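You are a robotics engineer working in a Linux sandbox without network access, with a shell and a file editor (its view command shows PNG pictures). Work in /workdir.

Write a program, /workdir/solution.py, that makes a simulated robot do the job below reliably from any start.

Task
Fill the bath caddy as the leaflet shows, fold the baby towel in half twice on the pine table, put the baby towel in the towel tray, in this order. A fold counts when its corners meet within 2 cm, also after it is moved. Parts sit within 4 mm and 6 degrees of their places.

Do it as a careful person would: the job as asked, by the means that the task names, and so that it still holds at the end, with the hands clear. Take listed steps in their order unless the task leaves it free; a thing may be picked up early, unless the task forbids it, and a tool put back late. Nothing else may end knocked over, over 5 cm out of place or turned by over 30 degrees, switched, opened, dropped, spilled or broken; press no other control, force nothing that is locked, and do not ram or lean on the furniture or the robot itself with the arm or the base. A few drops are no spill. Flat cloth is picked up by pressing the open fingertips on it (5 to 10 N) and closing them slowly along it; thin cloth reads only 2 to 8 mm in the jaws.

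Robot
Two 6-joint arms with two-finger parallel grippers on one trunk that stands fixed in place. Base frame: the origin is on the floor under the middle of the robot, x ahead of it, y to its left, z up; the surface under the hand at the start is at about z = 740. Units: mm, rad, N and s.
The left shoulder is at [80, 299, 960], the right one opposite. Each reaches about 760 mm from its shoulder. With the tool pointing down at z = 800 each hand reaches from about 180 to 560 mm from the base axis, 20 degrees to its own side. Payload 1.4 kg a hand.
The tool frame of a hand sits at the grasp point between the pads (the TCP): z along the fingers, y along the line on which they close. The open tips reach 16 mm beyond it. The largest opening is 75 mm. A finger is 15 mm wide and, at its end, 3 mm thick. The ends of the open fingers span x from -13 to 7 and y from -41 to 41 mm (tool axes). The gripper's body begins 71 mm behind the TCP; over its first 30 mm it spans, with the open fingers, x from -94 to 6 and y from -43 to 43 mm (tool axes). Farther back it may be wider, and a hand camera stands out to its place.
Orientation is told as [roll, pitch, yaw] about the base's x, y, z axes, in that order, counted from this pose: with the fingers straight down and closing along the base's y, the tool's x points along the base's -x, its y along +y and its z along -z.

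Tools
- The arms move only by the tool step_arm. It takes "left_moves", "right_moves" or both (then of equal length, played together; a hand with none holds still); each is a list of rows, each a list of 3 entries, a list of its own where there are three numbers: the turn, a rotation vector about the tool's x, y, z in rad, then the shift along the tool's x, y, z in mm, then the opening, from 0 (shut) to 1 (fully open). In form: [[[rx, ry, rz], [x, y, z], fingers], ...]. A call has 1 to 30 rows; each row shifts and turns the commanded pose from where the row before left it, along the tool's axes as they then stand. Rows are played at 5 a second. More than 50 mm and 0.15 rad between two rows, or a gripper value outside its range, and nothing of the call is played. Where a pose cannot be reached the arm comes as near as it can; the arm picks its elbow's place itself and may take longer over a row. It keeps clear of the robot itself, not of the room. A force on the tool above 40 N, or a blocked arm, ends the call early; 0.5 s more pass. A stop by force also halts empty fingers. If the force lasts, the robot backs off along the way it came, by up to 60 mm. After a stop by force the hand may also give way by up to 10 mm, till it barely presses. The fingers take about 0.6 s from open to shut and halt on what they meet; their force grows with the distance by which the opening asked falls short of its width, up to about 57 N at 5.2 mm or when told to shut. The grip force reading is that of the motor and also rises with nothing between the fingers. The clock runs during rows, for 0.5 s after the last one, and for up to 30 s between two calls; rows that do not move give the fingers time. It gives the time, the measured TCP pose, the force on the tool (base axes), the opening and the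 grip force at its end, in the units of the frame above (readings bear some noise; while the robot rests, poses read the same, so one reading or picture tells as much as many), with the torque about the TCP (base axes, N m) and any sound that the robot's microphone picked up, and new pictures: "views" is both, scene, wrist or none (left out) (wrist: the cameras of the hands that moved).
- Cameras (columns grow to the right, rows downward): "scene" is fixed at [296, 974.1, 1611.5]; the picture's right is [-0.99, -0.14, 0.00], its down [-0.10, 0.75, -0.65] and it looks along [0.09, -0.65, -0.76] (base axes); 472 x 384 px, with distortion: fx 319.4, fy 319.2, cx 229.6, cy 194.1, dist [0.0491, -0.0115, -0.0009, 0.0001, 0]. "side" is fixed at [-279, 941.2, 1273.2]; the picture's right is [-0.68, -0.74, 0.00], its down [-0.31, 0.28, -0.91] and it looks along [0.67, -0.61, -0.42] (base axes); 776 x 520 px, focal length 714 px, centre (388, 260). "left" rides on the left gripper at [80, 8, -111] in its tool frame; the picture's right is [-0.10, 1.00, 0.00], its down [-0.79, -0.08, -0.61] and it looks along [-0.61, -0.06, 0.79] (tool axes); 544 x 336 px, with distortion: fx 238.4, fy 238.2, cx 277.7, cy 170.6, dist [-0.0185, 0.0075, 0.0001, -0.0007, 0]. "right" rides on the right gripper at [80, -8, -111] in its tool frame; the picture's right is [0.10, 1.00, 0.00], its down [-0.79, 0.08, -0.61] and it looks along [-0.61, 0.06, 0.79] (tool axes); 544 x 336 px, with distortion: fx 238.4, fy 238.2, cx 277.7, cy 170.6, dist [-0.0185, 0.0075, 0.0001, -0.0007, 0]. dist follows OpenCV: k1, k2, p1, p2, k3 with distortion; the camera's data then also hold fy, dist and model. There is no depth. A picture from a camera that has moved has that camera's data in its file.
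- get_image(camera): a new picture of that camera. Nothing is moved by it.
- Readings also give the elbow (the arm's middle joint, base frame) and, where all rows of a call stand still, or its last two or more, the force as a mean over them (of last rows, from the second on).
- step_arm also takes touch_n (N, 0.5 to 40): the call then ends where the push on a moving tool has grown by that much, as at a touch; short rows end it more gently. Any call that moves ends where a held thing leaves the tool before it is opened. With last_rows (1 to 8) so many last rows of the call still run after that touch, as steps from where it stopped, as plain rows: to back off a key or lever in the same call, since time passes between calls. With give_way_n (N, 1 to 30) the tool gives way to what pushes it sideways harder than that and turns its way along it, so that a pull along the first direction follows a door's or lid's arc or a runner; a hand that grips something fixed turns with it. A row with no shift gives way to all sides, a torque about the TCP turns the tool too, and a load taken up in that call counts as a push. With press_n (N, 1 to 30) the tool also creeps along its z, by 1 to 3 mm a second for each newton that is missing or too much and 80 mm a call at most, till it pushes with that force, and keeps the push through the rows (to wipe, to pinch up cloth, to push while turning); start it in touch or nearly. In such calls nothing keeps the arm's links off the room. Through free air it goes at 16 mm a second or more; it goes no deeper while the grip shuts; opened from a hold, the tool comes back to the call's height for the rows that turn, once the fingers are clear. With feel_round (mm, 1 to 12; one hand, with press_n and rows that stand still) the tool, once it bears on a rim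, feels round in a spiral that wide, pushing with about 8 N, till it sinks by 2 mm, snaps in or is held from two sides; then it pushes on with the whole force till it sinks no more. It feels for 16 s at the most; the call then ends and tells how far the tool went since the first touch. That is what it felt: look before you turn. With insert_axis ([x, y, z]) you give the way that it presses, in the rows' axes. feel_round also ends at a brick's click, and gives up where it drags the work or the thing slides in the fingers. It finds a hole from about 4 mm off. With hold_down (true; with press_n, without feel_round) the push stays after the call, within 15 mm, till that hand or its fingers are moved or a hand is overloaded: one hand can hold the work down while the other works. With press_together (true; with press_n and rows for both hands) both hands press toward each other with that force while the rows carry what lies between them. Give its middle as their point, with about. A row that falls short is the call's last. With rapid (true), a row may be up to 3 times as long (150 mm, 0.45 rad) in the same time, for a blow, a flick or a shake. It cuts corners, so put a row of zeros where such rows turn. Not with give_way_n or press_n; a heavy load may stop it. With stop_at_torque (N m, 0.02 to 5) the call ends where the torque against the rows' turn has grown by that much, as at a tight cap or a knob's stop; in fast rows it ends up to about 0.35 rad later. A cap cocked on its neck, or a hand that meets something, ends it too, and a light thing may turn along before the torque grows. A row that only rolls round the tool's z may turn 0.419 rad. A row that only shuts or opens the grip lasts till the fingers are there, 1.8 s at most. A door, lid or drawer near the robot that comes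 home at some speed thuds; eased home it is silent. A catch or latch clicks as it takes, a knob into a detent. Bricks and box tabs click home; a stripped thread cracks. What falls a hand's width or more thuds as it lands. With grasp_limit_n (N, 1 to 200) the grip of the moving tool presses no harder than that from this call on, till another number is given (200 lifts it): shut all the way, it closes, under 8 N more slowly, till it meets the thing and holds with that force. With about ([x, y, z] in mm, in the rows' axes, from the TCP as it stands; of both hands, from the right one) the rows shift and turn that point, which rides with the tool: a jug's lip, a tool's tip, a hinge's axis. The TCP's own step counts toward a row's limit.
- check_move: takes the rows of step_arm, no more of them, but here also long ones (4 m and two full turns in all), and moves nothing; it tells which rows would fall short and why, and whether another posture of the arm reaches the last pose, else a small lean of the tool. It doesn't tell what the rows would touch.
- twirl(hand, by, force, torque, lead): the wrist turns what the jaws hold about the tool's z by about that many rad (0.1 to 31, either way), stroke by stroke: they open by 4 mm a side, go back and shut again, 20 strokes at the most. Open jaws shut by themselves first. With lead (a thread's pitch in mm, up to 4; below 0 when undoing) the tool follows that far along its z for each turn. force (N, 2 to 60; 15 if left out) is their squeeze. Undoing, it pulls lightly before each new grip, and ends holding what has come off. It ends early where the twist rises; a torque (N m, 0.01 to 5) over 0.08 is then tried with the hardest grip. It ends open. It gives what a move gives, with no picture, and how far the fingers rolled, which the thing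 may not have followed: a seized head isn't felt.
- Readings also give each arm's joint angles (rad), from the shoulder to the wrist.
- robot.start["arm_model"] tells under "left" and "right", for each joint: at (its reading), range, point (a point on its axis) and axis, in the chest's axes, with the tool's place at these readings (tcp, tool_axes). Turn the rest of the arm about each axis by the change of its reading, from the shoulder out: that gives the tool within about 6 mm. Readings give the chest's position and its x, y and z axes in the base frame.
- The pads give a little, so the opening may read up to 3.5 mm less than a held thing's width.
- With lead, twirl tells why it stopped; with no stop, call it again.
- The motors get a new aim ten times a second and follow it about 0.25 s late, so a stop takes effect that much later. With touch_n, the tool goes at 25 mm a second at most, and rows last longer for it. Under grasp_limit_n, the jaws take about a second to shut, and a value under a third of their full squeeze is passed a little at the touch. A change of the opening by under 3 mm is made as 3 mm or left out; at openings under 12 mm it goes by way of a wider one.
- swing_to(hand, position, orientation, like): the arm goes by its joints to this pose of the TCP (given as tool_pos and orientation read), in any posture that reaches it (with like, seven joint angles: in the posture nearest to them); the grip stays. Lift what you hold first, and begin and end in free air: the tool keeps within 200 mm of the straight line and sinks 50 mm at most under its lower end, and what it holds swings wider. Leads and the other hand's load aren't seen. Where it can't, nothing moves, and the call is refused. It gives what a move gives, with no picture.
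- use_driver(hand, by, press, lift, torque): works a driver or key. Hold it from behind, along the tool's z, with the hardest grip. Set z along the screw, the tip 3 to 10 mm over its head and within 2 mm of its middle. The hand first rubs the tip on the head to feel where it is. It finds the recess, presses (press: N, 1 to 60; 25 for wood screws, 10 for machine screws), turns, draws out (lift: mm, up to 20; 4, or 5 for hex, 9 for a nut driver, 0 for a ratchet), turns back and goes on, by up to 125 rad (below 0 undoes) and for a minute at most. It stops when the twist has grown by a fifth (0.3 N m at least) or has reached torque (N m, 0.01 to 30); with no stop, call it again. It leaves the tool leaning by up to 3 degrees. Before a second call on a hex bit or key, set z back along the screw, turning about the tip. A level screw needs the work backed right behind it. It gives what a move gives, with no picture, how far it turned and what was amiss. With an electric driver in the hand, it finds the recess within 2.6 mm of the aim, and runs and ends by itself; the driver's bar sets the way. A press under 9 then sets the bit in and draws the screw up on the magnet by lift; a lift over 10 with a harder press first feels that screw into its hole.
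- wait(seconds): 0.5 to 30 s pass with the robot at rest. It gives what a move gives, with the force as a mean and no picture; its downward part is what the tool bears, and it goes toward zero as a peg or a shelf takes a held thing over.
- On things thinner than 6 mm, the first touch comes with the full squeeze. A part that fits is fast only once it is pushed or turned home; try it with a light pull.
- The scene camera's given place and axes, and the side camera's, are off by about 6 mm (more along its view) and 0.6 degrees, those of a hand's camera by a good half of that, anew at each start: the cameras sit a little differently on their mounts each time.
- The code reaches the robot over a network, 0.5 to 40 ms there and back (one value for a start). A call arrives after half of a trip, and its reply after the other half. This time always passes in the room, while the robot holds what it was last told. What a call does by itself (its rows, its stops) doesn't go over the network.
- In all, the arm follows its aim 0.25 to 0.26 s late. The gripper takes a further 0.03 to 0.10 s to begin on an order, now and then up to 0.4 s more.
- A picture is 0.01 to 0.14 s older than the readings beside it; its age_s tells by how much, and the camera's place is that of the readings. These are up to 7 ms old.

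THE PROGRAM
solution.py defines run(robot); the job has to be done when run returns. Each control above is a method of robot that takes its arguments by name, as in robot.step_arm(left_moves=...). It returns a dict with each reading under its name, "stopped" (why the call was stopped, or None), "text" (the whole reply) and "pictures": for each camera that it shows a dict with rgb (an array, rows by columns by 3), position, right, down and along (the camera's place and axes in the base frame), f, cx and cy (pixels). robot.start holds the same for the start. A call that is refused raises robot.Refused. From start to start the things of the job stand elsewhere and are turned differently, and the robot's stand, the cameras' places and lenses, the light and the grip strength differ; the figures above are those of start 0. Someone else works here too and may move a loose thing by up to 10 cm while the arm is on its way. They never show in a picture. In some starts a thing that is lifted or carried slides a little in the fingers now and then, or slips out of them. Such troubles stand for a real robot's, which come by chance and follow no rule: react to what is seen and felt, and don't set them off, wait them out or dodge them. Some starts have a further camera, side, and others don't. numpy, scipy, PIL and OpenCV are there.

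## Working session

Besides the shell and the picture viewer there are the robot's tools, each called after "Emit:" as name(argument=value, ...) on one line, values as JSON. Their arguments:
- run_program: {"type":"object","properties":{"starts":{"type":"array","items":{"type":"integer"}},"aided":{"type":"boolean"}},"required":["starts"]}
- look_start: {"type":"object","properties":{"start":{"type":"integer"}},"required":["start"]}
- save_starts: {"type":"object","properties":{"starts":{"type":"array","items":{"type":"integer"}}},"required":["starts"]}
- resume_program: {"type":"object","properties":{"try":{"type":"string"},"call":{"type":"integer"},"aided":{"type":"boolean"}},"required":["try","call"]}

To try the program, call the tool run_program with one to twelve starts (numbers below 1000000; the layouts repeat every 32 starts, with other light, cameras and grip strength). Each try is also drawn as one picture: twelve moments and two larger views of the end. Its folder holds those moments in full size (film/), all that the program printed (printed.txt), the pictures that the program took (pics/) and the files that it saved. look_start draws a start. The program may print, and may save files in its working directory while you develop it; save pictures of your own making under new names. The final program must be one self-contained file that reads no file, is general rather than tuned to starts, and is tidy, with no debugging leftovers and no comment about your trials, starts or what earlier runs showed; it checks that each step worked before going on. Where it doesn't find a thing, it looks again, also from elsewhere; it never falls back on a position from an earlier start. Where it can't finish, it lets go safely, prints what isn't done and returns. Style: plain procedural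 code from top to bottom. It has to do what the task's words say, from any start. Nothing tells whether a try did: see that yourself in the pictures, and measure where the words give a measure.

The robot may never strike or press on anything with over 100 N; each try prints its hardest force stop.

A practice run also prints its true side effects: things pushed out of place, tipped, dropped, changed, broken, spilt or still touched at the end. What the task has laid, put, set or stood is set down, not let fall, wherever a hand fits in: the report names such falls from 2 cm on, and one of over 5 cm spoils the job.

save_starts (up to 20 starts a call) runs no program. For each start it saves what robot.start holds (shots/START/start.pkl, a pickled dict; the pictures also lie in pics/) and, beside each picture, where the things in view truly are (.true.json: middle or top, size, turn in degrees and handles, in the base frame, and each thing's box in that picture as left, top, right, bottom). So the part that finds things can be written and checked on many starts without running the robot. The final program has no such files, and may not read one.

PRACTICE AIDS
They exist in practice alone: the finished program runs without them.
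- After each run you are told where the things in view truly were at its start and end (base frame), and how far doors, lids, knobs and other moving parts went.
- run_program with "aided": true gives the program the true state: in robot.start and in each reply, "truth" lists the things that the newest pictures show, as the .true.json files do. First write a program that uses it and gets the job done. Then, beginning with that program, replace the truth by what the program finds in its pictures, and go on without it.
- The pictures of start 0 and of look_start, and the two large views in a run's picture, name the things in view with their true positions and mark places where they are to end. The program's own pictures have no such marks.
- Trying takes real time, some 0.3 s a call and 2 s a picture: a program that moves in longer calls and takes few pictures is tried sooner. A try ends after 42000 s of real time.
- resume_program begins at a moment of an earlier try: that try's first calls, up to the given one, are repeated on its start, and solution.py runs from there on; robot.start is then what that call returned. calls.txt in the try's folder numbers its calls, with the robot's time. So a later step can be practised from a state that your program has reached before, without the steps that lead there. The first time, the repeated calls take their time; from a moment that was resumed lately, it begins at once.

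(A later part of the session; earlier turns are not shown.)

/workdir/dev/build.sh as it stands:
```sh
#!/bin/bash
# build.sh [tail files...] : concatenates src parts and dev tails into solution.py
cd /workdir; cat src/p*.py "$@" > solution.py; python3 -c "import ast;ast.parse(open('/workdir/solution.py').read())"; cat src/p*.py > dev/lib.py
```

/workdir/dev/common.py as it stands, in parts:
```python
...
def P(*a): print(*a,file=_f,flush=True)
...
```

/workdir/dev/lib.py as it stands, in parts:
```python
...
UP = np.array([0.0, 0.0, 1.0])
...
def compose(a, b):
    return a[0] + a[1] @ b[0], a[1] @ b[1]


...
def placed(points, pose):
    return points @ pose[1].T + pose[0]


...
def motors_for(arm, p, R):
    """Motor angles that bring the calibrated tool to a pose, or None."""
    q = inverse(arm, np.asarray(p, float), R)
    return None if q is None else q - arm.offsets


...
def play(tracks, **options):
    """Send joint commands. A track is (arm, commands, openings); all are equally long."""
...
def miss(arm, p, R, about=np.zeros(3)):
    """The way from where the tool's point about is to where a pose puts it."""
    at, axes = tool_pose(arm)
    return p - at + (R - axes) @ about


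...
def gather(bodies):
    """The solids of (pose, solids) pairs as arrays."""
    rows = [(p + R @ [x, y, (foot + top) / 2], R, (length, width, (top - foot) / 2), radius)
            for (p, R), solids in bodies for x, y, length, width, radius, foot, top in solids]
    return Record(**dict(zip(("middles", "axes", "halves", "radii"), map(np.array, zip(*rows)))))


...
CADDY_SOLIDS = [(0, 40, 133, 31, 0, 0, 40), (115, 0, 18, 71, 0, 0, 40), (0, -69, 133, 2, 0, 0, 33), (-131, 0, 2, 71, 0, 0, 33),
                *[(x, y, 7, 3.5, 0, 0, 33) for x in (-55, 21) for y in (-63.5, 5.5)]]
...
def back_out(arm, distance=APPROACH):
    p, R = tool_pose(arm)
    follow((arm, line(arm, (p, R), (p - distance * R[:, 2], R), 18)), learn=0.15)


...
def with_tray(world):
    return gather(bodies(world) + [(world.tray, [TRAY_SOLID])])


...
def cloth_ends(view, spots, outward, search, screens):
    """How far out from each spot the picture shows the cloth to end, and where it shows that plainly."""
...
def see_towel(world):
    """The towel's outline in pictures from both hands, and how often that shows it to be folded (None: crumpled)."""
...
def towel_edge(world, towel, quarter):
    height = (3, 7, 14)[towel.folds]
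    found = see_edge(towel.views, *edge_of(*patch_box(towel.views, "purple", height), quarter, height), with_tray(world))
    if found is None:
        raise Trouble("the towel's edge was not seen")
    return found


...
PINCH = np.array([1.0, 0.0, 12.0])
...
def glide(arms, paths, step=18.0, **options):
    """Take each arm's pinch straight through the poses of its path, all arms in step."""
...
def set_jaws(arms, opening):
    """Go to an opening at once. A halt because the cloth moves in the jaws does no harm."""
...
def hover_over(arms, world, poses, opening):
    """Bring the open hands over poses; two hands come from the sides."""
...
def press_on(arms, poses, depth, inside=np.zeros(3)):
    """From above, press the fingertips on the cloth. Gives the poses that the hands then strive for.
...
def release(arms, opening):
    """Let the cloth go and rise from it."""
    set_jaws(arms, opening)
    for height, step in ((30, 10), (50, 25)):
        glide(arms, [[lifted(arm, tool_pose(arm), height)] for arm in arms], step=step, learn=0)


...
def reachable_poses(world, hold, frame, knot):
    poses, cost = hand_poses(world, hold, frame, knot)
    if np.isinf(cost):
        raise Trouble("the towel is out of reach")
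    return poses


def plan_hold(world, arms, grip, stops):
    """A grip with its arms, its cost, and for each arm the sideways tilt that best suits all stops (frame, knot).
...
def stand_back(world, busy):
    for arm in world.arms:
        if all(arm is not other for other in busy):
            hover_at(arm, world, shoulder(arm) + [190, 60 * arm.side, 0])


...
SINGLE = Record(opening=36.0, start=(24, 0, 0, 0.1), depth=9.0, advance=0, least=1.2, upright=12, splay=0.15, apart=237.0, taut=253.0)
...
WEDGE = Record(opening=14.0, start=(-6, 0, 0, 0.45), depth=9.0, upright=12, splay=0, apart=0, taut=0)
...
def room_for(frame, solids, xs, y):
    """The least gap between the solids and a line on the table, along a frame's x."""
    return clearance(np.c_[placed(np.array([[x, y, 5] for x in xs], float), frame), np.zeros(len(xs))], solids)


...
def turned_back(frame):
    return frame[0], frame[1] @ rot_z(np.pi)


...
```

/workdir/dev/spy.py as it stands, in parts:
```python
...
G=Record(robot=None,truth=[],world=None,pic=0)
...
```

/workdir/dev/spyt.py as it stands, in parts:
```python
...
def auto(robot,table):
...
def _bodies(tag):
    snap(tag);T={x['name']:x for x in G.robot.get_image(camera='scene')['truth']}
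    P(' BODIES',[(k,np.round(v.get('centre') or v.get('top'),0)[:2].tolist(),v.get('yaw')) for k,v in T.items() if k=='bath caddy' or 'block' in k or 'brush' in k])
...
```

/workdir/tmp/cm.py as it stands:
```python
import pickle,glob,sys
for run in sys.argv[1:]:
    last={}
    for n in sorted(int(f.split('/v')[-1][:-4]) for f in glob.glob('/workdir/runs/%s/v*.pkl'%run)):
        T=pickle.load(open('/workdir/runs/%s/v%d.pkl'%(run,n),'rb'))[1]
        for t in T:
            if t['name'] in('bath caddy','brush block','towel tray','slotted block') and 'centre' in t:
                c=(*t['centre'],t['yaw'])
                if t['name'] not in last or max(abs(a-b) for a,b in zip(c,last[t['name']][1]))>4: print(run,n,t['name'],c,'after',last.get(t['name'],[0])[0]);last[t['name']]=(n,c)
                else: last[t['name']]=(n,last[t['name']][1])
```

Emit:
run_program(starts=[1,4,5,3,23,26,30,18], aided=true)

```text
start 1: the program ran to its end; ended at 467 s after 335 calls; force stops 0; side effects: none; picture: runs/079_start1/film.png
truly, at the start (base frame, mm): bath caddy middle [515.0, 324.0, 760.0], turned -81.0 degrees; bath foam bottle middle [493.0, 675.0, 802.0], turned 38.0 degrees; shampoo bottle middle [398.0, 644.0, 799.0], turned 143.0 degrees; body milk bottle middle [370.0, 428.0, 794.0], turned -31.0 degrees; massage oil bottle middle [635.0, 515.0, 789.0], turned -174.0 degrees; caddy divider middle [264.0, 499.0, 769.0], turned -57.0 degrees; caddy divider middle [292.0, 456.0, 769.0], turned -57.0 degrees; baby soap middle [316.0, 587.0, 752.0], turned 131.0 degrees; cream jar middle [560.0, 583.0, 763.0], turned -170.0 degrees; little duck middle [320.0, 318.0, 764.0], turned 78.0 degrees; baby hairbrush middle [310.0, 212.0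, 805.0], turned -81.0 degrees; bath thermometer middle [371.0, 225.0, 797.0], turned -81.0 degrees; baby towel middle [442.0, 63.0, 745.0], its own corners [[269.0, 186.0, 743.0], [280.0, -73.0, 743.0], [615.0, -36.0, 743.0], [604.0, 191.0, 743.0]], 96% lying open; pine table top [595.0, 200.0, 740.0], turned -90.0 degrees; towel tray top [474.0, -237.0, 744.0], turned -87.0 degrees; slotted block middle [278.0, 478.0, 750.0], turned -57.0 degrees
truly, at the end (base frame, mm): bath caddy middle [443.0, 232.0, 760.0], turned -77.0 degrees; bath foam bottle middle [493.0, 675.0, 802.0], turned 38.0 degrees; shampoo bottle middle [398.0, 644.0, 799.0], turned 143.0 degrees; body milk bottle middle [356.0, 425.0, 794.0], turned -40.0 degrees; massage oil bottle middle [635.0, 515.0, 789.0], turned -174.0 degrees; caddy divider middle [264.0, 499.0, 769.0], turned -57.0 degrees; caddy divider middle [292.0, 456.0, 769.0], turned -57.0 degrees; baby soap middle [316.0, 587.0, 752.0], turned 131.0 degrees; cream jar middle [560.0, 583.0, 763.0], turned -170.0 degrees; little duck middle [320.0, 318.0, 764.0], turned 78.0 degrees; baby hairbrush middle [270.0, 259.0, 805.0], turned -104.0 degrees; bath thermometer middle [333.0, 244.0, 797.0], turned -99.0 degrees; baby towel middle [462.0, -226.0, 756.0], its own corners [[515.0, -147.0, 753.0], [520.0, -146.0, 759.0], [546.0, -169.0, 757.0], [521.0, -147.0, 747.0]], 28% lying open; pine table top [595.0, 200.0, 740.0], turned -90.0 degrees; towel tray top [474.0, -237.0, 744.0], turned -87.0 degrees; towel tray middle [474.0, -237.0, 754.0], turned -87.0 degrees

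start 4: the program ran to its end; ended at 269 s after 184 calls; force stops 0; side effects: bp brush block tipped; picture: runs/079_start4/film.png
truly, at the start (base frame, mm): bath caddy middle [539.0, 335.0, 760.0], turned -95.0 degrees; bath foam bottle middle [460.0, 696.0, 802.0], turned -129.0 degrees; shampoo bottle middle [263.0, 418.0, 799.0], turned -34.0 degrees; body milk bottle middle [398.0, 594.0, 794.0], turned -154.0 degrees; massage oil bottle middle [353.0, 758.0, 789.0], turned 15.0 degrees; caddy divider middle [390.0, 489.0, 769.0], turned -122.0 degrees; caddy divider middle [362.0, 444.0, 769.0], turned -122.0 degrees; baby soap middle [248.0, 296.0, 752.0], turned -93.0 degrees; cream jar middle [630.0, 552.0, 763.0], turned -100.0 degrees; little duck middle [358.0, 310.0, 764.0], turned -79.0 degrees; baby hairbrush middle [251.0, 207.0, 805.0], turned -80.0 degrees; bath thermometer middle [311.0, 221.0, 797.0], turned -80.0 degrees; baby towel middle [388.0, 58.0, 745.0], its own corners [[225.0, 191.0, 748.0], [216.0, -66.0, 743.0], [552.0, -55.0, 743.0], [561.0, 172.0, 743.0]], 95% lying open; pine table top [595.0, 200.0, 740.0], turned -90.0 degrees; towel tray top [491.0, -267.0, 744.0], turned -57.0 degrees; brush block middle [281.0, 215.0, 756.0], turned -80.0 degrees
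truly, at the end (base frame, mm): bath caddy middle [540.0, 336.0, 760.0], turned -95.0 degrees; bath foam bottle middle [460.0, 696.0, 802.0], turned -129.0 degrees; shampoo bottle middle [263.0, 418.0, 799.0], turned -34.0 degrees; body milk bottle middle [398.0, 594.0, 794.0], turned -154.0 degrees; massage oil bottle middle [353.0, 758.0, 789.0], turned 15.0 degrees; caddy divider middle [390.0, 489.0, 769.0], turned -122.0 degrees; caddy divider middle [362.0, 444.0, 769.0], turned -122.0 degrees; baby soap middle [248.0, 296.0, 752.0], turned -93.0 degrees; cream jar middle [630.0, 552.0, 763.0], turned -100.0 degrees; little duck middle [358.0, 310.0, 764.0], turned -79.0 degrees; baby hairbrush middle [511.0, 192.0, 781.0], turned -26.0 degrees; bath thermometer middle [485.0, 190.0, 746.0], turned -116.0 degrees; baby towel middle [402.0, 84.0, 757.0], its own corners [[462.0, 190.0, 837.0], [504.0, -20.0, 743.0], [439.0, -62.0, 743.0], [472.0, 187.0, 742.0]], 51% lying open; pine table top [595.0, 200.0, 740.0], turned -90.0 degrees; towel tray top [491.0, -267.0, 744.0], turned -57.0 degrees; brush block middle [445.0, 214.0, 793.0], turned -98.0 degrees
While handling the towel: the arms fell short of their goal
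While lowering the towel: the arms fell short of their goal

start 5: the program ran to its end; ended at 364 s after 251 calls; force stops 0; side effects: none; picture: runs/079_start5/film.png
truly, at the start (base frame, mm): bath caddy middle [469.0, 328.0, 760.0], turned -89.0 degrees; bath foam bottle middle [634.0, 426.0, 802.0], turned -35.0 degrees; shampoo bottle middle [381.0, 678.0, 799.0], turned -38.0 degrees; body milk bottle middle [454.0, 510.0, 794.0], turned 0.0 degrees; massage oil bottle middle [525.0, 513.0, 789.0], turned 46.0 degrees; caddy divider middle [292.0, 632.0, 769.0], turned -107.0 degrees; caddy divider middle [277.0, 582.0, 769.0], turned -107.0 degrees; baby soap middle [284.0, 479.0, 752.0], turned -9.0 degrees; cream jar middle [466.0, 585.0, 763.0], turned -153.0 degrees; little duck middle [333.0, 367.0, 764.0], turned 167.0 degrees; baby hairbrush middle [235.0, 258.0, 805.0], turned -96.0 degrees; bath thermometer middle [297.0, 254.0, 797.0], turned -96.0 degrees; baby towel middle [458.0, 71.0, 745.0], its own corners [[289.0, 198.0, 743.0], [292.0, -60.0, 743.0], [628.0, -32.0, 743.0], [623.0, 194.0, 743.0]], 95% lying open; pine table top [595.0, 200.0, 740.0], turned -90.0 degrees; towel tray top [469.0, -257.0, 744.0], turned -80.0 degrees; brush block middle [266.0, 258.0, 756.0], turned -96.0 degrees
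truly, at the end (base frame, mm): bath caddy middle [397.0, 312.0, 773.0], turned -99.0 degrees; bath foam bottle middle [634.0, 426.0, 802.0], turned -35.0 degrees; shampoo bottle middle [381.0, 678.0, 799.0], turned -38.0 degrees; body milk bottle middle [455.0, 519.0, 794.0], turned 4.0 degrees; massage oil bottle middle [526.0, 515.0, 789.0], turned 46.0 degrees; caddy divider middle [292.0, 632.0, 769.0], turned -107.0 degrees; caddy divider middle [277.0, 582.0, 769.0], turned -107.0 degrees; baby soap middle [284.0, 479.0, 752.0], turned -9.0 degrees; cream jar middle [466.0, 585.0, 763.0], turned -153.0 degrees; little duck middle [325.0, 371.0, 768.0], turned 141.0 degrees; baby hairbrush middle [212.0, 274.0, 805.0], turned -76.0 degrees; bath thermometer middle [267.0, 295.0, 797.0], turned -91.0 degrees; baby towel middle [364.0, 78.0, 751.0], its own corners [[410.0, 194.0, 812.0], [441.0, -41.0, 750.0], [432.0, -59.0, 743.0], [459.0, 168.0, 750.0]], 46% lying open; pine table top [595.0, 200.0, 740.0], turned -90.0 degrees; towel tray top [469.0, -257.0, 744.0], turned -80.0 degrees; brush block middle [242.0, 284.0, 756.0], turned -75.0 degrees

start 3: the program ran to its end; ended at 293 s after 210 calls; force stops 0; side effects: none; picture: runs/079_start3/film.png
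truly, at the start (base frame, mm): bath caddy middle [525.0, 221.0, 760.0], turned -88.0 degrees; bath foam bottle middle [228.0, 512.0, 802.0], turned 176.0 degrees; shampoo bottle middle [561.0, 429.0, 799.0], turned -72.0 degrees; body milk bottle middle [395.0, 593.0, 794.0], turned 116.0 degrees; massage oil bottle middle [314.0, 379.0, 789.0], turned 35.0 degrees; caddy divider middle [341.0, 504.0, 769.0], turned -97.0 degrees; caddy divider middle [335.0, 453.0, 769.0], turned -97.0 degrees; baby soap middle [361.0, 318.0, 752.0], turned -180.0 degrees; cream jar middle [604.0, 506.0, 763.0], turned 50.0 degrees; little duck middle [446.0, 480.0, 764.0], turned 122.0 degrees; baby hairbrush middle [338.0, 252.0, 805.0], turned -92.0 degrees; bath thermometer middle [400.0, 252.0, 797.0], turned -92.0 degrees; baby towel middle [435.0, -43.0, 745.0], its own corners [[257.0, 74.0, 743.0], [277.0, -184.0, 743.0], [610.0, -137.0, 743.0], [596.0, 87.0, 746.0]], 96% lying open; pine table top [595.0, 100.0, 740.0], turned -90.0 degrees; towel tray top [447.0, -371.0, 744.0], turned -53.0 degrees; slotted block middle [338.0, 479.0, 750.0], turned -97.0 degrees
truly, at the end (base frame, mm): bath caddy middle [525.0, 221.0, 760.0], turned -88.0 degrees; bath foam bottle middle [228.0, 512.0, 802.0], turned 176.0 degrees; shampoo bottle middle [561.0, 429.0, 799.0], turned -72.0 degrees; body milk bottle middle [395.0, 593.0, 794.0], turned 116.0 degrees; massage oil bottle middle [314.0, 379.0, 789.0], turned 35.0 degrees; caddy divider middle [341.0, 504.0, 769.0], turned -97.0 degrees; caddy divider middle [335.0, 453.0, 769.0], turned -97.0 degrees; baby soap middle [361.0, 318.0, 752.0], turned -180.0 degrees; cream jar middle [604.0, 506.0, 763.0], turned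 50.0 degrees; little duck middle [446.0, 480.0, 764.0], turned 122.0 degrees; baby hairbrush middle [338.0, 252.0, 805.0], turned -92.0 degrees; bath thermometer middle [400.0, 252.0, 797.0], turned -92.0 degrees; baby towel middle [435.0, -355.0, 756.0], its own corners [[451.0, -259.0, 756.0], [450.0, -258.0, 762.0], [461.0, -264.0, 765.0], [455.0, -257.0, 747.0]], 27% lying open; pine table top [595.0, 100.0, 740.0], turned -90.0 degrees; towel tray top [447.0, -371.0, 744.0], turned -53.0 degrees; towel tray middle [447.0, -371.0, 754.0], turned -53.0 degrees

start 23: the program ran to its end; ended at 287 s after 209 calls; force stops 0; side effects: none; picture: runs/079_start23/film.png
truly, at the start (base frame, mm): bath caddy middle [455.0, 316.0, 760.0], turned -90.0 degrees; bath foam bottle middle [570.0, 516.0, 802.0], turned -163.0 degrees; shampoo bottle middle [450.0, 691.0, 799.0], turned 79.0 degrees; body milk bottle middle [580.0, 331.0, 794.0], turned -60.0 degrees; massage oil bottle middle [331.0, 490.0, 789.0], turned 166.0 degrees; caddy divider middle [337.0, 619.0, 769.0], turned -100.0 degrees; caddy divider middle [328.0, 567.0, 769.0], turned -100.0 degrees; baby soap middle [528.0, 684.0, 752.0], turned 104.0 degrees; cream jar middle [269.0, 473.0, 763.0], turned 78.0 degrees; little duck middle [331.0, 347.0, 764.0], turned 6.0 degrees; baby hairbrush middle [253.0, 220.0, 805.0], turned -89.0 degrees; bath thermometer middle [315.0, 224.0, 797.0], turned -89.0 degrees; baby towel middle [449.0, 55.0, 745.0], its own corners [[274.0, 176.0, 743.0], [288.0, -83.0, 743.0], [622.0, -42.0, 743.0], [612.0, 183.0, 743.0]], 96% lying open; pine table top [595.0, 200.0, 740.0], turned -90.0 degrees; towel tray top [462.0, -248.0,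 744.0], turned -109.0 degrees; slotted block middle [333.0, 593.0, 750.0], turned -100.0 degrees
truly, at the end (base frame, mm): bath caddy middle [455.0, 316.0, 760.0], turned -90.0 degrees; bath foam bottle middle [570.0, 516.0, 802.0], turned -163.0 degrees; shampoo bottle middle [450.0, 691.0, 799.0], turned 79.0 degrees; body milk bottle middle [580.0, 331.0, 794.0], turned -60.0 degrees; massage oil bottle middle [331.0, 490.0, 789.0], turned 166.0 degrees; caddy divider middle [337.0, 619.0, 769.0], turned -100.0 degrees; caddy divider middle [328.0, 567.0, 769.0], turned -100.0 degrees; baby soap middle [528.0, 684.0, 752.0], turned 104.0 degrees; cream jar middle [269.0, 473.0, 763.0], turned 78.0 degrees; little duck middle [331.0, 347.0, 764.0], turned 6.0 degrees; baby hairbrush middle [253.0, 220.0, 805.0], turned -89.0 degrees; bath thermometer middle [315.0, 224.0, 797.0], turned -89.0 degrees; baby towel middle [463.0, -236.0, 757.0], its own corners [[545.0, -195.0, 753.0], [557.0, -190.0, 757.0], [562.0, -206.0, 767.0], [550.0, -199.0, 747.0]], 28% lying open; pine table top [595.0, 200.0, 740.0], turned -90.0 degrees; towel tray top [463.0, -250.0, 744.0], turned -109.0 degrees; towel tray middle [463.0, -250.0, 754.0], turned -109.0 degrees

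start 26: the program ran to its end; ended at 284 s after 208 calls; force stops 0; side effects: none; picture: runs/079_start26/film.png
truly, at the start (base frame, mm): bath caddy middle [461.0, 380.0, 760.0], turned -92.0 degrees; bath foam bottle middle [580.0, 413.0, 802.0], turned 55.0 degrees; shampoo bottle middle [230.0, 625.0, 799.0], turned -108.0 degrees; body milk bottle middle [423.0, 564.0, 794.0], turned 53.0 degrees; massage oil bottle middle [243.0, 767.0, 789.0], turned -127.0 degrees; caddy divider middle [378.0, 685.0, 769.0], turned -90.0 degrees; caddy divider middle [378.0, 633.0, 769.0], turned -90.0 degrees; baby soap middle [311.0, 541.0, 752.0], turned -128.0 degrees; cream jar middle [554.0, 668.0, 763.0], turned 103.0 degrees; little duck middle [269.0, 459.0, 764.0], turned -1.0 degrees; baby hairbrush middle [259.0, 353.0, 805.0], turned -119.0 degrees; bath thermometer middle [315.0, 326.0, 797.0], turned -118.0 degrees; baby towel middle [421.0, 116.0, 745.0], its own corners [[246.0, 236.0, 743.0], [260.0, -23.0, 743.0], [594.0, 17.0, 743.0], [584.0, 243.0, 743.0]], 95% lying open; pine table top [595.0, 250.0, 740.0], turned -90.0 degrees; towel tray top [490.0, -232.0, 744.0], turned -120.0 degrees; towel tray middle [490.0, -232.0, 754.0], turned -120.0 degrees
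truly, at the end (base frame, mm): bath caddy middle [461.0, 380.0, 760.0], turned -92.0 degrees; bath foam bottle middle [580.0, 413.0, 802.0], turned 55.0 degrees; shampoo bottle middle [230.0, 625.0, 799.0], turned -108.0 degrees; body milk bottle middle [423.0, 564.0, 794.0], turned 53.0 degrees; massage oil bottle middle [243.0, 767.0, 789.0], turned -127.0 degrees; caddy divider middle [378.0, 685.0, 769.0], turned -90.0 degrees; caddy divider middle [378.0, 633.0, 769.0], turned -90.0 degrees; baby soap middle [311.0, 541.0, 752.0], turned -128.0 degrees; cream jar middle [554.0, 668.0, 763.0], turned 103.0 degrees; little duck middle [269.0, 459.0, 764.0], turned -1.0 degrees; baby hairbrush middle [259.0, 353.0, 805.0], turned -119.0 degrees; bath thermometer middle [315.0, 326.0, 797.0], turned -118.0 degrees; baby towel middle [492.0, -218.0, 755.0], its own corners [[583.0, -185.0, 754.0], [588.0, -187.0, 759.0], [584.0, -204.0, 768.0], [589.0, -190.0, 747.0]], 27% lying open; pine table top [595.0, 250.0, 740.0], turned -90.0 degrees; towel tray top [490.0, -232.0, 744.0], turned -120.0 degrees; brush block middle [288.0, 341.0, 756.0], turned -118.0 degrees

start 30: the program ran to its end; ended at 318 s after 228 calls; force stops 0; side effects: none; picture: runs/079_start30/film.png
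truly, at the start (base frame, mm): bath caddy middle [547.0, 278.0, 760.0], turned -90.0 degrees; bath foam bottle middle [741.0, 368.0, 802.0], turned -3.0 degrees; shampoo bottle middle [651.0, 606.0, 799.0], turned 52.0 degrees; body milk bottle middle [556.0, 579.0, 794.0], turned -13.0 degrees; massage oil bottle middle [302.0, 624.0, 789.0], turned -148.0 degrees; caddy divider middle [319.0, 497.0, 769.0], turned -71.0 degrees; caddy divider middle [336.0, 448.0, 769.0], turned -71.0 degrees; baby soap middle [547.0, 459.0, 752.0], turned 23.0 degrees; cream jar middle [404.0, 360.0, 763.0], turned 4.0 degrees; little duck middle [443.0, 488.0, 764.0], turned -135.0 degrees; baby hairbrush middle [312.0, 244.0, 805.0], turned -127.0 degrees; bath thermometer middle [363.0, 209.0, 797.0], turned -127.0 degrees; baby towel middle [480.0, 6.0, 745.0], its own corners [[298.0, 116.0, 743.0], [328.0, -142.0, 743.0], [659.0, -82.0, 743.0], [636.0, 143.0, 743.0]], 96% lying open; pine table top [645.0, 150.0, 740.0], turned -90.0 degrees; towel tray top [545.0, -323.0, 744.0], turned -98.0 degrees; slotted block middle [328.0, 472.0, 750.0], turned -71.0 degrees
truly, at the end (base frame, mm): bath caddy middle [547.0, 278.0, 760.0], turned -90.0 degrees; bath foam bottle middle [741.0, 368.0, 802.0], turned -3.0 degrees; shampoo bottle middle [651.0, 606.0, 799.0], turned 52.0 degrees; body milk bottle middle [556.0, 579.0, 794.0], turned -13.0 degrees; massage oil bottle middle [302.0, 624.0, 789.0], turned -148.0 degrees; caddy divider middle [319.0, 497.0, 769.0], turned -71.0 degrees; caddy divider middle [336.0, 448.0, 769.0], turned -71.0 degrees; baby soap middle [547.0, 459.0, 752.0], turned 23.0 degrees; cream jar middle [404.0, 360.0, 763.0], turned 4.0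 degrees; little duck middle [443.0, 488.0, 764.0], turned -135.0 degrees; baby hairbrush middle [312.0, 244.0, 805.0], turned -127.0 degrees; bath thermometer middle [363.0, 209.0, 797.0], turned -127.0 degrees; baby towel middle [548.0, -308.0, 755.0], its own corners [[617.0, -245.0, 754.0], [623.0, -245.0, 763.0], [633.0, -266.0, 765.0], [625.0, -247.0, 747.0]], 28% lying open; pine table top [645.0, 150.0, 740.0], turned -90.0 degrees; towel tray top [545.0, -323.0, 744.0], turned -98.0 degrees; towel tray middle [545.0, -323.0, 754.0], turned -98.0 degrees

start 18: the program ran to its end; ended at 334 s after 236 calls; force stops 0; side effects: none; picture: runs/079_start18/film.png
truly, at the start (base frame, mm): bath caddy middle [492.0, 425.0, 760.0], turned -98.0 degrees; bath foam bottle middle [597.0, 729.0, 802.0], turned 87.0 degrees; shampoo bottle middle [433.0, 609.0, 799.0], turned -11.0 degrees; body milk bottle middle [359.0, 558.0, 794.0], turned -136.0 degrees; massage oil bottle middle [365.0, 407.0, 789.0], turned 169.0 degrees; caddy divider middle [317.0, 724.0, 769.0], turned -87.0 degrees; caddy divider middle [319.0, 672.0, 769.0], turned -87.0 degrees; baby soap middle [217.0, 711.0, 752.0], turned 177.0 degrees; cream jar middle [215.0, 570.0, 763.0], turned 36.0 degrees; little duck middle [253.0, 446.0, 764.0], turned -166.0 degrees; baby hairbrush middle [203.0, 316.0, 805.0], turned -70.0 degrees; bath thermometer middle [260.0, 340.0, 797.0], turned -70.0 degrees; baby towel middle [384.0, 155.0, 745.0], its own corners [[211.0, 279.0, 743.0], [220.0, 19.0, 743.0], [555.0, 53.0, 743.0], [550.0, 279.0, 743.0]], 95% lying open; pine table top [545.0, 300.0, 740.0], turned -90.0 degrees; towel tray top [381.0, -110.0, 744.0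], turned -76.0 degrees; towel tray middle [381.0, -110.0, 754.0], turned -76.0 degrees
truly, at the end (base frame, mm): bath caddy middle [492.0, 425.0, 760.0], turned -98.0 degrees; bath foam bottle middle [597.0, 729.0, 802.0], turned 87.0 degrees; shampoo bottle middle [433.0, 609.0, 799.0], turned -11.0 degrees; body milk bottle middle [359.0, 558.0, 794.0], turned -136.0 degrees; massage oil bottle middle [365.0, 407.0, 789.0], turned 169.0 degrees; caddy divider middle [317.0, 724.0, 769.0], turned -87.0 degrees; caddy divider middle [319.0, 672.0, 769.0], turned -87.0 degrees; baby soap middle [217.0, 711.0, 752.0], turned 177.0 degrees; cream jar middle [215.0, 570.0, 763.0], turned 36.0 degrees; little duck middle [253.0, 446.0, 764.0], turned -166.0 degrees; baby hairbrush middle [203.0, 316.0, 805.0], turned -70.0 degrees; bath thermometer middle [260.0, 340.0, 797.0], turned -70.0 degrees; baby towel middle [371.0, -97.0, 756.0], its own corners [[418.0, -10.0, 754.0], [423.0, -8.0, 760.0], [430.0, -23.0, 765.0], [427.0, -12.0, 747.0]], 27% lying open; pine table top [545.0, 300.0, 740.0], turned -90.0 degrees; towel tray top [381.0, -110.0, 744.0], turned -76.0 degrees; brush block middle [231.0, 329.0, 756.0], turned -70.0 degrees
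```

```bash
cd /workdir/runs; for s in 1 4 5 3 23 26 30 18; do echo "== $s"; grep -E "PUSH|BODIES|caddy now|TROUBLE|Error|SNAP push" 079_start$s/log.txt | cut -c1-220 | head -12; grep -m1 "EDGE" 079_start$s/log.txt | cut -c1-200; done
```

```text
== 1
PUSH 73 [485.3 185.3 743. ]
SNAP push 74 [269 186 743 280 -73 743 615 -36 743 604 191 743] 770.0 0.96
 BODIES [('bath caddy', [515.0, 324.0], -81.0), ('baby hairbrush', [310.0, 212.0], -81.0), ('brush block', [340.0, 220.0], -81.0)]
 PUSHED [('l', array([-4.6,  0.6,  7.1]), array([14. , 43.3]))]
SNAP pushed 84 [268 186 743 280 -73 743 615 -36 743 600 197 743] 766.0 0.97
 BODIES [('bath caddy', [516.0, 331.0], -82.0), ('baby hairbrush', [310.0, 212.0], -81.0), ('brush block', [340.0, 220.0], -81.0)]
 caddy now [516.5 330.7] -81.4
PUSH 106 [484.  191.3 743. ]
SNAP push 107 [268 186 743 280 -73 743 615 -36 743 600 197 743] 766.0 0.97
 BODIES [('bath caddy', [516.0, 331.0], -82.0), ('baby hairbrush', [310.0, 212.0], -81.0), ('brush block', [340.0, 220.0], -81.0)]
 PUSHED [('l', array([-2. , -0.9,  7.2]), array([13.8, 43.4]))]
SNAP pushed 117 [268 186 743 281 -72 743 615 -37 743 600 202 743] 763.0 0.98
 EDGE 73 [434.1 185.3] yaw 1.2 half 167.5 moved [ 9.6 -7.4] true [(0, -4, -165), (3, -2, 170)]
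== 4
PUSH 73 [244.9 186.7 743. ]
SNAP push 74 [225 191 748 216 -66 743 552 -55 743 561 172 743] 770.0 0.95
 BODIES [('bath caddy', [539.0, 335.0], -95.0), ('baby hairbrush', [251.0, 207.0], -80.0), ('brush block', [281.0, 215.0], -80.0)]
 PUSHED [('l', array([-6. ,  3. ,  6.8]), array([-31.7,  42.9]))]
SNAP pushed 84 [222 217 748 200 -38 743 537 -73 743 549 185 743] 751.0 0.99
 BODIES [('bath caddy', [539.0, 335.0], -95.0), ('baby hairbrush', [249.0, 231.0], -76.0), ('brush block', [279.0, 238.0], -84.0)]
 caddy now [540.4 334.8] -95.0
TROUBLE 160 the arms fell short of their goal
 EDGE 73 [393.1 178.3] yaw -3.6 half 169.8 moved [11.7 -0.9] true [(0, -2, -169), (3, -4, 168)]
== 5
PUSH 73 [442.1 195.4 743. ]
SNAP push 74 [289 198 743 292 -60 743 628 -32 743 623 194 743] 770.0 0.95
 BODIES [('bath caddy', [469.0, 328.0], -89.0), ('baby hairbrush', [235.0, 258.0], -96.0), ('brush block', [266.0, 258.0], -96.0)]
 PUSHED [('l', array([-4.3, -0.6,  6.3]), array([ 1.3, 43.5]))]
SNAP pushed 84 [291 210 743 293 -49 743 626 -34 743 616 206 743] 762.0 0.96
 BODIES [('bath caddy', [472.0, 340.0], -90.0), ('baby hairbrush', [235.0, 258.0], -96.0), ('brush block', [266.0, 258.0], -96.0)]
 caddy now [472.4 341.1] -89.5
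PUSH 106 [447.1 207.8 743. ]
SNAP push 107 [291 210 743 293 -49 743 626 -34 743 616 206 743] 762.0 0.96
 BODIES [('bath caddy', [472.0, 340.0], -90.0), ('baby hairbrush', [235.0, 258.0], -96.0), ('brush block', [266.0, 258.0], -96.0)]
 PUSHED [('l', array([-0.1, -0.2,  4.6]), array([ 1.4, 43.5]))]
SNAP pushed 117 [295 228 743 289 -31 743 619 -39 743 607 219 743] 762.0 0.96
 EDGE 73 [457.1 192.8] yaw -1.7 half 167.7 moved [14.3 -3.2] true [(0, 0, -168), (3, -6, 166)]
== 3
 EDGE 74 [428.9  80.9] yaw 2.3 half 169.2 moved [ 8.4 -6. ] true [(0, 0, -172), (3, 0, 167)]
== 23
 EDGE 73 [442.6 177. ] yaw 0.8 half 168.4 moved [ 7.7 -6.5] true [(0, -1, -169), (3, -4, 169)]
== 26
 EDGE 74 [415.6 237.2] yaw -0.6 half 169.4 moved [ 9.9 -2.3] true [(0, 3, -170), (3, -8, 168)]
== 30
 EDGE 78 [466.9 127.5] yaw 4.1 half 169.3 moved [ 8.4 -8.9] true [(0, -1, -169), (3, -3, 170)]
== 18
 EDGE 73 [380.3 278.4] yaw -0.6 half 168.4 moved [ 9.3 -3.9] true [(0, 1, -169), (3, -2, 170)]
```

```bash
cd /workdir/tmp; python3 cm.py 079_start1 | cut -c1-200 | head -14; grep -n -E "STAGE|GRIP|CARRY" ../runs/079_start1/log.txt | cut -c1-170 | head -14; ls ../runs/079_start1/state7* ../runs/079_start4/state7*
```

```text
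079_start1 4 bath caddy (515.0, 324.0, 760.0, -81.0) after 0
079_start1 4 brush block (340.0, 220.0, 756.0, -81.0) after 0
079_start1 32 slotted block (278.0, 478.0, 750.0, -57.0) after 0
079_start1 38 towel tray (474.0, -237.0, 754.0, -87.0) after 0
079_start1 89 bath caddy (516.0, 331.0, 760.0, -82.0) after 73
079_start1 122 bath caddy (518.0, 336.0, 760.0, -82.0) after 106
079_start1 155 bath caddy (519.0, 341.0, 760.0, -83.0) after 139
079_start1 189 brush block (342.0, 239.0, 756.0, -95.0) after 172
079_start1 220 bath caddy (445.0, 328.0, 762.0, -103.0) after 210
079_start1 220 brush block (301.0, 254.0, 756.0, -103.0) after 210
079_start1 310 bath caddy (443.0, 232.0, 760.0, -77.0) after 300
4:STAGE 0 73
17:STAGE 0 106
30:STAGE 0 139
43:STAGE 0 172
56:STAGE 0 201
63: GRIP 213 [3.6, 2.3] [-0.15, 0.2] l s0.10  c0.0 [('l', array([-2. ,  2.1,  1. ]), array([ 10.9, -14.2])), ('r', array([-1.1, -1.2,  2.9]), array([ 8.4, 20.5]))]
65: CARRY 215 [('l', 3.3, array([ 2.8, -7.1,  0.9]), array([ 30.2, -12.9])), ('r', 2.3, array([ 3.2, 10.7,  1.2]), array([ 3.6, 20.2]))]
67: CARRY 217 [('l', 2.3, array([14.8, -0.9, -0.4]), array([  1. , -14.9])), ('r', 2.3, array([ 8.3, 13.8,  2.9]), array([-1.3, 19.8]))]
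70: CARRY 223 [('l', 2.6, array([-0.6, -7.9, -1.4]), array([ -1.8, -14.8])), ('r', 2.3, array([1.9, 7.4, 0.7]), array([ 2.4, 19.7]))]
74: CARRY 229 [('l', 2.6, array([  2.5, -10.9,  12. ]), array([ -1.8, -14.8])), ('r', 2.3, array([1.4, 2.3, 0.7]), array([ 2.4, 19.7]))]
80:STAGE 1 250
84: GRIP 259 [5.0] [-0.1] l s0.25 d0 c1.1 [('l', array([-2.1, -1.4,  2.8]), array([12.3, 23.6]))]
86: CARRY 261 [('l', 5.0, array([-2.1,  0.5, -3.9]), array([ 9.9, -0.9]))]
89: CARRY 265 [('l', 5.0, array([-2.2,  1.2, -3.3]), array([  7.5, -16.3]))]
../runs/079_start1/state73.pkl
../runs/079_start1/state74.pkl
../runs/079_start4/state73.pkl
../runs/079_start4/state74.pkl
```

```bash
cd /workdir; cat > dev/tail_x.py <<'EOF'

def run(robot):
    robot,L,Rt=auto(robot,[('079_start%d'%s,73) for s in (1,4,5)]);world=robot.extra
    try:
        towel=see_towel(world)
        edge,half=towel_edge(world,towel,3)
        ys=np.arange(12-half,half-12,4)
        crowd=[(world.caddy,CADDY_SOLIDS),*world.stands.values()]
        gaps,pose=min(((np.array([room_for(edge,gather([body]),[0],y) for y in ys]),body[0]) for body in crowd),key=lambda item:item[0].min())
        y=np.average(ys,weights=np.exp(-gaps/2.5))
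        wall=turned_back(compose(edge,(np.array([-np.interp(y,ys,gaps),y,0]),np.eye(3))))
        spots=placed(np.array([[-245,d,0] for d in (-10,-5,0,5,10)],float),wall)
        ends=[cloth_ends(v,spots,-wall[1][:,0],30,with_tray(world)) for v in towel.views]
        d=np.median(np.concatenate([f[p] for f,p in ends]));P('width',245+d)
        right=compose(wall,(np.array([-245-d,0,0]),np.eye(3)))
        one=Record(**{**vars(SINGLE),'apart':0.,'taut':0.,'splay':0.})
        hold=plan_hold(world,[Rt],one,[(right,one.start)])
        stand_back(world,[Rt])
        poses=reachable_poses(world,hold,right,hold.start)
        hover_over([Rt],world,poses,hold.opening);press_on([Rt],poses,9);set_jaws([Rt],0);P('w',Rt.width)
        h2=plan_hold(world,[L],WEDGE,[(wall,(-6,0,20,.45))]);lp=reachable_poses(world,h2,wall,(-6,0,20,.45))[0];n=wall[1][:,0]
        hover_over([L],world,[(lp[0]-30*n,lp[1])],0)
        glide([L],[[(lp[0]-14*n+30*UP,lp[1]),(lp[0]-10*n,lp[1]),lp]],step=10,learn=.6)
        _bodies('ready')
        for k in range(1,9):
            rp=reachable_poses(world,hold,right,(5-9*k,0,12,0))[0]
            glide([L,Rt],[[(lp[0]+4*k*n,lp[1])],[rp]],step=4,learn=0,rest=3)
            P(k,G.last,robot.last['left_force'],robot.last['right_force']);_bodies('pull')
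        release([Rt],36);back_out(L,90);_bodies('end')
    except Exception: P(traceback.format_exc()[-600:])
EOF
dev/build.sh dev/common.py dev/spy.py dev/spyt.py dev/tail_x.py
```

```text
(no output)
```

Emit:
resume_program(try="079_start5", call=73, aided=true)

```text
start 5: the program ran to its end; ended at 180 s after 50 calls; force stops 0; side effects: bp caddy is still touched; bp towel is still touched; picture: runs/080_start5/film.png
truly, at the start (base frame, mm): bath caddy middle [469.0, 328.0, 760.0], turned -89.0 degrees; bath foam bottle middle [634.0, 426.0, 802.0], turned -35.0 degrees; shampoo bottle middle [381.0, 678.0, 799.0], turned -38.0 degrees; body milk bottle middle [454.0, 510.0, 794.0], turned 0.0 degrees; massage oil bottle middle [525.0, 513.0, 789.0], turned 46.0 degrees; caddy divider middle [292.0, 632.0, 769.0], turned -107.0 degrees; caddy divider middle [277.0, 582.0, 769.0], turned -107.0 degrees; baby soap middle [284.0, 479.0, 752.0], turned -9.0 degrees; cream jar middle [466.0, 585.0, 763.0], turned -153.0 degrees; little duck middle [333.0, 367.0, 764.0], turned 167.0 degrees; baby hairbrush middle [235.0, 258.0, 805.0], turned -96.0 degrees; bath thermometer middle [297.0, 254.0, 797.0], turned -96.0 degrees; baby towel middle [458.0, 71.0, 745.0], its own corners [[289.0, 198.0, 743.0], [292.0, -60.0, 743.0], [628.0, -32.0, 743.0], [623.0, 194.0, 743.0]], 95% lying open; pine table top [595.0, 200.0, 740.0], turned -90.0 degrees; towel tray top [469.0, -257.0, 744.0], turned -80.0 degrees; brush block middle [266.0, 258.0, 756.0], turned -96.0 degrees
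truly, at the end (base frame, mm): bath caddy middle [467.0, 321.0, 760.0], turned -86.0 degrees; bath foam bottle middle [634.0, 426.0, 802.0], turned -35.0 degrees; shampoo bottle middle [381.0, 678.0, 799.0], turned -38.0 degrees; body milk bottle middle [454.0, 510.0, 794.0], turned 0.0 degrees; massage oil bottle middle [525.0, 513.0, 789.0], turned 46.0 degrees; caddy divider middle [292.0, 632.0, 769.0], turned -107.0 degrees; caddy divider middle [277.0, 582.0, 769.0], turned -107.0 degrees; baby soap middle [284.0, 479.0, 752.0], turned -9.0 degrees; cream jar middle [466.0, 585.0, 763.0], turned -153.0 degrees; little duck middle [333.0, 367.0, 764.0], turned 167.0 degrees; baby hairbrush middle [235.0, 258.0, 805.0], turned -96.0 degrees; bath thermometer middle [297.0, 254.0, 797.0], turned -96.0 degrees; baby towel middle [451.0, 54.0, 744.0], its own corners [[294.0, 188.0, 743.0], [294.0, -71.0, 743.0], [616.0, -74.0, 743.0], [607.0, 186.0, 743.0]], 96% lying open; pine table top [595.0, 200.0, 740.0], turned -90.0 degrees; towel tray top [469.0, -257.0, 744.0], turned -80.0 degrees; towel tray middle [469.0, -257.0, 754.0], turned -80.0 degrees
```

```bash
cd /workdir/runs; d=$(ls -d 08* | tail -1); grep -v -E "^ (EDGE|BOX)" $d/log.txt | sed 's/array//g; s/  */ /g; s/(.baby hairbrush.[^)]*),//' | cut -c1-190
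```

```text
resumed 0.2 ('079_start5', 73)
width 246.0
w 2.7
SNAP ready 101 [289 198 743 296 -62 744 618 -57 743 623 194 743] 759.0 0.97
 BODIES [('bath caddy', [469.0, 328.0], -89.0),  ('brush block', [266.0, 258.0], -96.0)]
1 [('l', 0.0, ([-2.8, -1.7, -5.6]), ([ 1.3, 43.5])), ('r', 2.7, ([4.4, 4.2, 4.3]), ([-0., 0.]))] [11.8, -6.7, -3.1] [-10.6, -7.5, 0.5]
SNAP pull 104 [289 194 743 303 -66 743 622 -57 743 622 194 743] 763.0 0.96
 BODIES [('bath caddy', [469.0, 328.0], -89.0),  ('brush block', [266.0, 258.0], -96.0)]
2 [('l', 0.0, ([-2.9, -5.5, -5.7]), ([ 1.3, 43.5])), ('r', 2.7, ([ 0.7, 9. , -3.8]), ([-0., 0.]))] [10.5, -7.8, -3.2] [10.2, 8.6, -2.6]
SNAP pull 107 [289 194 743 302 -66 743 623 -61 743 620 195 743] 758.0 0.97
 BODIES [('bath caddy', [469.0, 328.0], -89.0),  ('brush block', [266.0, 258.0], -96.0)]
3 [('l', 0.0, ([-2.6, -9.2, -6.3]), ([ 1.3, 43.5])), ('r', 2.7, ([-5.3, 9.9, -0.7]), ([-0., 0.]))] [8.7, -8.2, -3.5] [7.4, 8.3, -2.0]
SNAP pull 110 [290 194 743 298 -66 743 618 -68 743 613 191 743] 759.0 0.97
 BODIES [('bath caddy', [469.0, 328.0], -89.0),  ('brush block', [266.0, 258.0], -96.0)]
4 [('l', 0.0, ([ -2.3, -13. , -6.6]), ([ 1.3, 43.5])), ('r', 2.7, ([ 1.1, 18. , -2.5]), ([-0., 0.]))] [9.0, -9.0, -4.1] [8.5, 9.3, -1.9]
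SNAP pull 113 [290 192 743 298 -66 743 618 -68 743 613 191 743] 757.0 0.97
 BODIES [('bath caddy', [469.0, 328.0], -89.0),  ('brush block', [266.0, 258.0], -96.0)]
5 [('l', 0.0, ([ -2.7, -16.7, -6.2]), ([ 1.3, 43.5])), ('r', 2.7, ([-2.6, 23.4, -1.3]), ([-0., 0.]))] [8.5, -8.8, -3.7] [5.6, 8.9, -2.7]
SNAP pull 116 [290 192 743 298 -66 743 619 -68 743 611 191 743] 758.0 0.96
 BODIES [('bath caddy', [469.0, 328.0], -89.0),  ('brush block', [266.0, 258.0], -96.0)]
6 [('l', 0.0, ([ -3. , -20.4, -6.1]), ([ 1.3, 43.5])), ('r', 2.7, ([-5.3, 29.6, 0.9]), ([-0., 0.]))] [9.9, -10.2, -2.8] [7.3, 12.7, -2.7]
SNAP pull 119 [291 192 743 297 -66 743 617 -70 743 609 189 743] 760.0 0.97
 BODIES [('bath caddy', [469.0, 328.0], -89.0),  ('brush block', [266.0, 258.0], -96.0)]
REGAIN 121 left None [ 32.5 -32.7 15.1 61.9 -82.6 43.5]
REGAIN 122 right None [-43.7 -27.4 20.4 61.7 104.5 -55.9]
Traceback (most recent call last):
 File "solution.py", line 2458, in run
 glide([L,Rt],[[(lp[0]+4*k*n,lp[1])],[rp]],step=4,learn=0,rest=3)
 ~~~~~^^^^^^^^^^^^^^^^^^^^^^^^^^^^^^^^^^^^^^^^^^^^^^^^^^^^^^^^^^^
 File "solution.py", line 2287, in g
 r=f(*a,**k)
 File "solution.py", line 1827, in glide
 raise Trouble("the arms fell short of their goal")
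<run_path>.Trouble: the arms fell short of their goal
```

```bash
cd /workdir; python3 - <<'EOF'
s=open('dev/tail_x.py').read()
a=s.index("        for k in range(1,9):");b=s.index("        release([Rt],36)")
s=s[:a]+'''        rp=reachable_poses(world,hold,right,(-20,0,12,0))[0]
        glide([L,Rt],[[(lp[0]+6*n,lp[1])],[rp]],step=4,learn=0,rest=3)
        leadL,leadR=L.command-motors_for(L,lp[0]+6*n,lp[1]),Rt.command-motors_for(Rt,*rp)
        for k in range(1,9):
            a,b=(lp[0]+(6+8*k)*n,lp[1]),(rp[0]-16*k*n,rp[1])
            r=play([(L,[motors_for(L,*a)+leadL]*12,[0]*12),(Rt,[motors_for(Rt,*b)+leadR]*12,[0]*12)])
            P(k,miss(L,*a,PINCH),miss(Rt,*b,PINCH),Rt.width,r['left_force'],r['right_force']);_bodies('pull')
            if np.linalg.norm(miss(Rt,*b,PINCH))<12 and k>1: break
'''+s[b:]
open('dev/tail_x.py','w').write(s)
EOF
dev/build.sh dev/common.py dev/spy.py dev/spyt.py dev/tail_x.py
cat > tmp/lx.sh <<'EOF'
cd /workdir/runs; for d in $(ls -d [0-9]* | tail -${1:-1}); do echo $d; grep -v -E "^ (EDGE|BOX)" $d/log.txt | sed 's/array//g; s/  */ /g; s/(.baby hairbrush.[^)]*),//; s/bath caddy/C/; s/brush block/B/;s/\.0\b//g' | cut -c1-190; done
EOF
```

```text
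(no output)
```

Emit:
resume_program(try="079_start5", call=73, aided=true)

```text
start 5: the program ran to its end; ended at 193 s after 60 calls; force stops 0; side effects: none; picture: runs/081_start5/film.png
truly, at the start (base frame, mm): bath caddy middle [469.0, 328.0, 760.0], turned -89.0 degrees; bath foam bottle middle [634.0, 426.0, 802.0], turned -35.0 degrees; shampoo bottle middle [381.0, 678.0, 799.0], turned -38.0 degrees; body milk bottle middle [454.0, 510.0, 794.0], turned 0.0 degrees; massage oil bottle middle [525.0, 513.0, 789.0], turned 46.0 degrees; caddy divider middle [292.0, 632.0, 769.0], turned -107.0 degrees; caddy divider middle [277.0, 582.0, 769.0], turned -107.0 degrees; baby soap middle [284.0, 479.0, 752.0], turned -9.0 degrees; cream jar middle [466.0, 585.0, 763.0], turned -153.0 degrees; little duck middle [333.0, 367.0, 764.0], turned 167.0 degrees; baby hairbrush middle [235.0, 258.0, 805.0], turned -96.0 degrees; bath thermometer middle [297.0, 254.0, 797.0], turned -96.0 degrees; baby towel middle [458.0, 71.0, 745.0], its own corners [[289.0, 198.0, 743.0], [292.0, -60.0, 743.0], [628.0, -32.0, 743.0], [623.0, 194.0, 743.0]], 95% lying open; pine table top [595.0, 200.0, 740.0], turned -90.0 degrees; towel tray top [469.0, -257.0, 744.0], turned -80.0 degrees; brush block middle [266.0, 258.0, 756.0], turned -96.0 degrees
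truly, at the end (base frame, mm): bath caddy middle [460.0, 373.0, 760.0], turned -80.0 degrees; bath foam bottle middle [634.0, 426.0, 802.0], turned -35.0 degrees; shampoo bottle middle [381.0, 678.0, 799.0], turned -38.0 degrees; body milk bottle middle [453.0, 523.0, 794.0], turned -1.0 degrees; massage oil bottle middle [525.0, 513.0, 789.0], turned 46.0 degrees; caddy divider middle [292.0, 632.0, 769.0], turned -107.0 degrees; caddy divider middle [277.0, 582.0, 769.0], turned -107.0 degrees; baby soap middle [284.0, 479.0, 752.0], turned -9.0 degrees; cream jar middle [466.0, 585.0, 763.0], turned -153.0 degrees; little duck middle [333.0, 367.0, 764.0], turned 167.0 degrees; baby hairbrush middle [235.0, 258.0, 805.0], turned -96.0 degrees; bath thermometer middle [297.0, 254.0, 797.0], turned -96.0 degrees; baby towel middle [458.0, 92.0, 744.0], its own corners [[305.0, 227.0, 743.0], [297.0, -28.0, 743.0], [607.0, -54.0, 743.0], [629.0, 200.0, 743.0]], 95% lying open; pine table top [595.0, 200.0, 740.0], turned -90.0 degrees; towel tray top [471.0, -313.0, 744.0], turned -79.0 degrees; towel tray middle [471.0, -313.0, 754.0], turned -79.0 degrees
```

```bash
bash /workdir/tmp/lx.sh
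```

```text
081_start5
resumed 0.2 ('079_start5', 73)
width 246
w 2.7
SNAP ready 101 [288 198 743 300 -62 746 622 -47 743 623 194 743] 762 0.95
 BODIES [('C', [469, 328], -89),  ('B', [266, 258], -96)]
1 [ 2.7 11.1 5.4] [ -2.3 -23.5 0.5] 2.7 [9.9, -9.9, -3.2] [9, 9.8, 3]
SNAP pull 105 [290 191 743 302 -67 743 625 -63 743 612 195 743] 758 0.97
 BODIES [('C', [469, 328], -89),  ('B', [266, 258], -96)]
2 [ 2.6 18.8 5.5] [ -1. -34.1 0.1] 2.7 [8.9, -10, -3.2] [6, 10.6, 1.2]
SNAP pull 108 [291 190 743 302 -68 743 624 -64 743 611 194 743] 758 0.96
 BODIES [('C', [469, 328], -89),  ('B', [266, 258], -96)]
3 [-3.1 27.9 7.7] [ -1.8 -44.6 0.5] 2.7 [9.7, -11.3, -2.6] [8.4, 13.2, 1.4]
SNAP pull 111 [294 188 743 301 -68 743 624 -66 743 609 193 743] 758 0.97
 BODIES [('C', [470, 326], -88), ('baby hairbrush', [235, 258], -96)]
4 [-11.5 39.6 9.4] [ -3.4 -51.7 0.5] 2.7 [9.6, -13.3, -3.3] [7.7, 14.2, 0.7]
SNAP pull 114 [300 184 743 303 -73 743 625 -69 743 607 189 743] 760 0.95
 BODIES [('C', [469, 323], -85), ('baby hairbrush', [235, 258], -96)]
5 [-18.3 51.6 9.8] [ -5.3 -58.6 0.2] 2.7 [9.2, -13.8, -3] [7.7, 16.2, -0.2]
SNAP pull 117 [306 178 743 305 -79 743 626 -74 743 605 184 743] 761 0.95
 BODIES [('C', [466, 319], -81), ('baby hairbrush', [235, 258], -96)]
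6 [-23.9 62.2 9.8] [ -7.2 -66.5 0.2] 2.7 [10.2, -16, -3.6] [6.8, 15.4, -1.9]
SNAP pull 120 [311 173 743 307 -84 743 628 -79 743 604 178 743] 761 0.93
 BODIES [('C', [462, 316], -78), ('baby hairbrush', [235, 258], -96)]
7 [-26. 70. 9.7] [ -8.5 -78.6 0.3] 2.7 [10.5, -18.6, -2] [2.5, 17.9, -2]
SNAP pull 123 [314 171 743 309 -86 743 628 -81 743 604 177 743] 762 0.93
 BODIES [('C', [463, 315], -77), ('baby hairbrush', [235, 258], -96)]
8 [-34.6 81. 7.6] [-12. -87.1 0.2] 2.7 [11, -20.2, -2.8] [8.8, 20.8, -2.3]
SNAP pull 126 [322 168 743 313 -90 743 632 -84 743 603 173 743] 763 0.92
 BODIES [('C', [463, 312], -74), ('baby hairbrush', [235, 258], -96)]
 pre 127
SNAP end 132 [305 227 743 297 -28 743 607 -54 743 629 200 743] 757 0.95
 BODIES [('C', [460, 373], -80), ('baby hairbrush', [235, 258], -96)]
```

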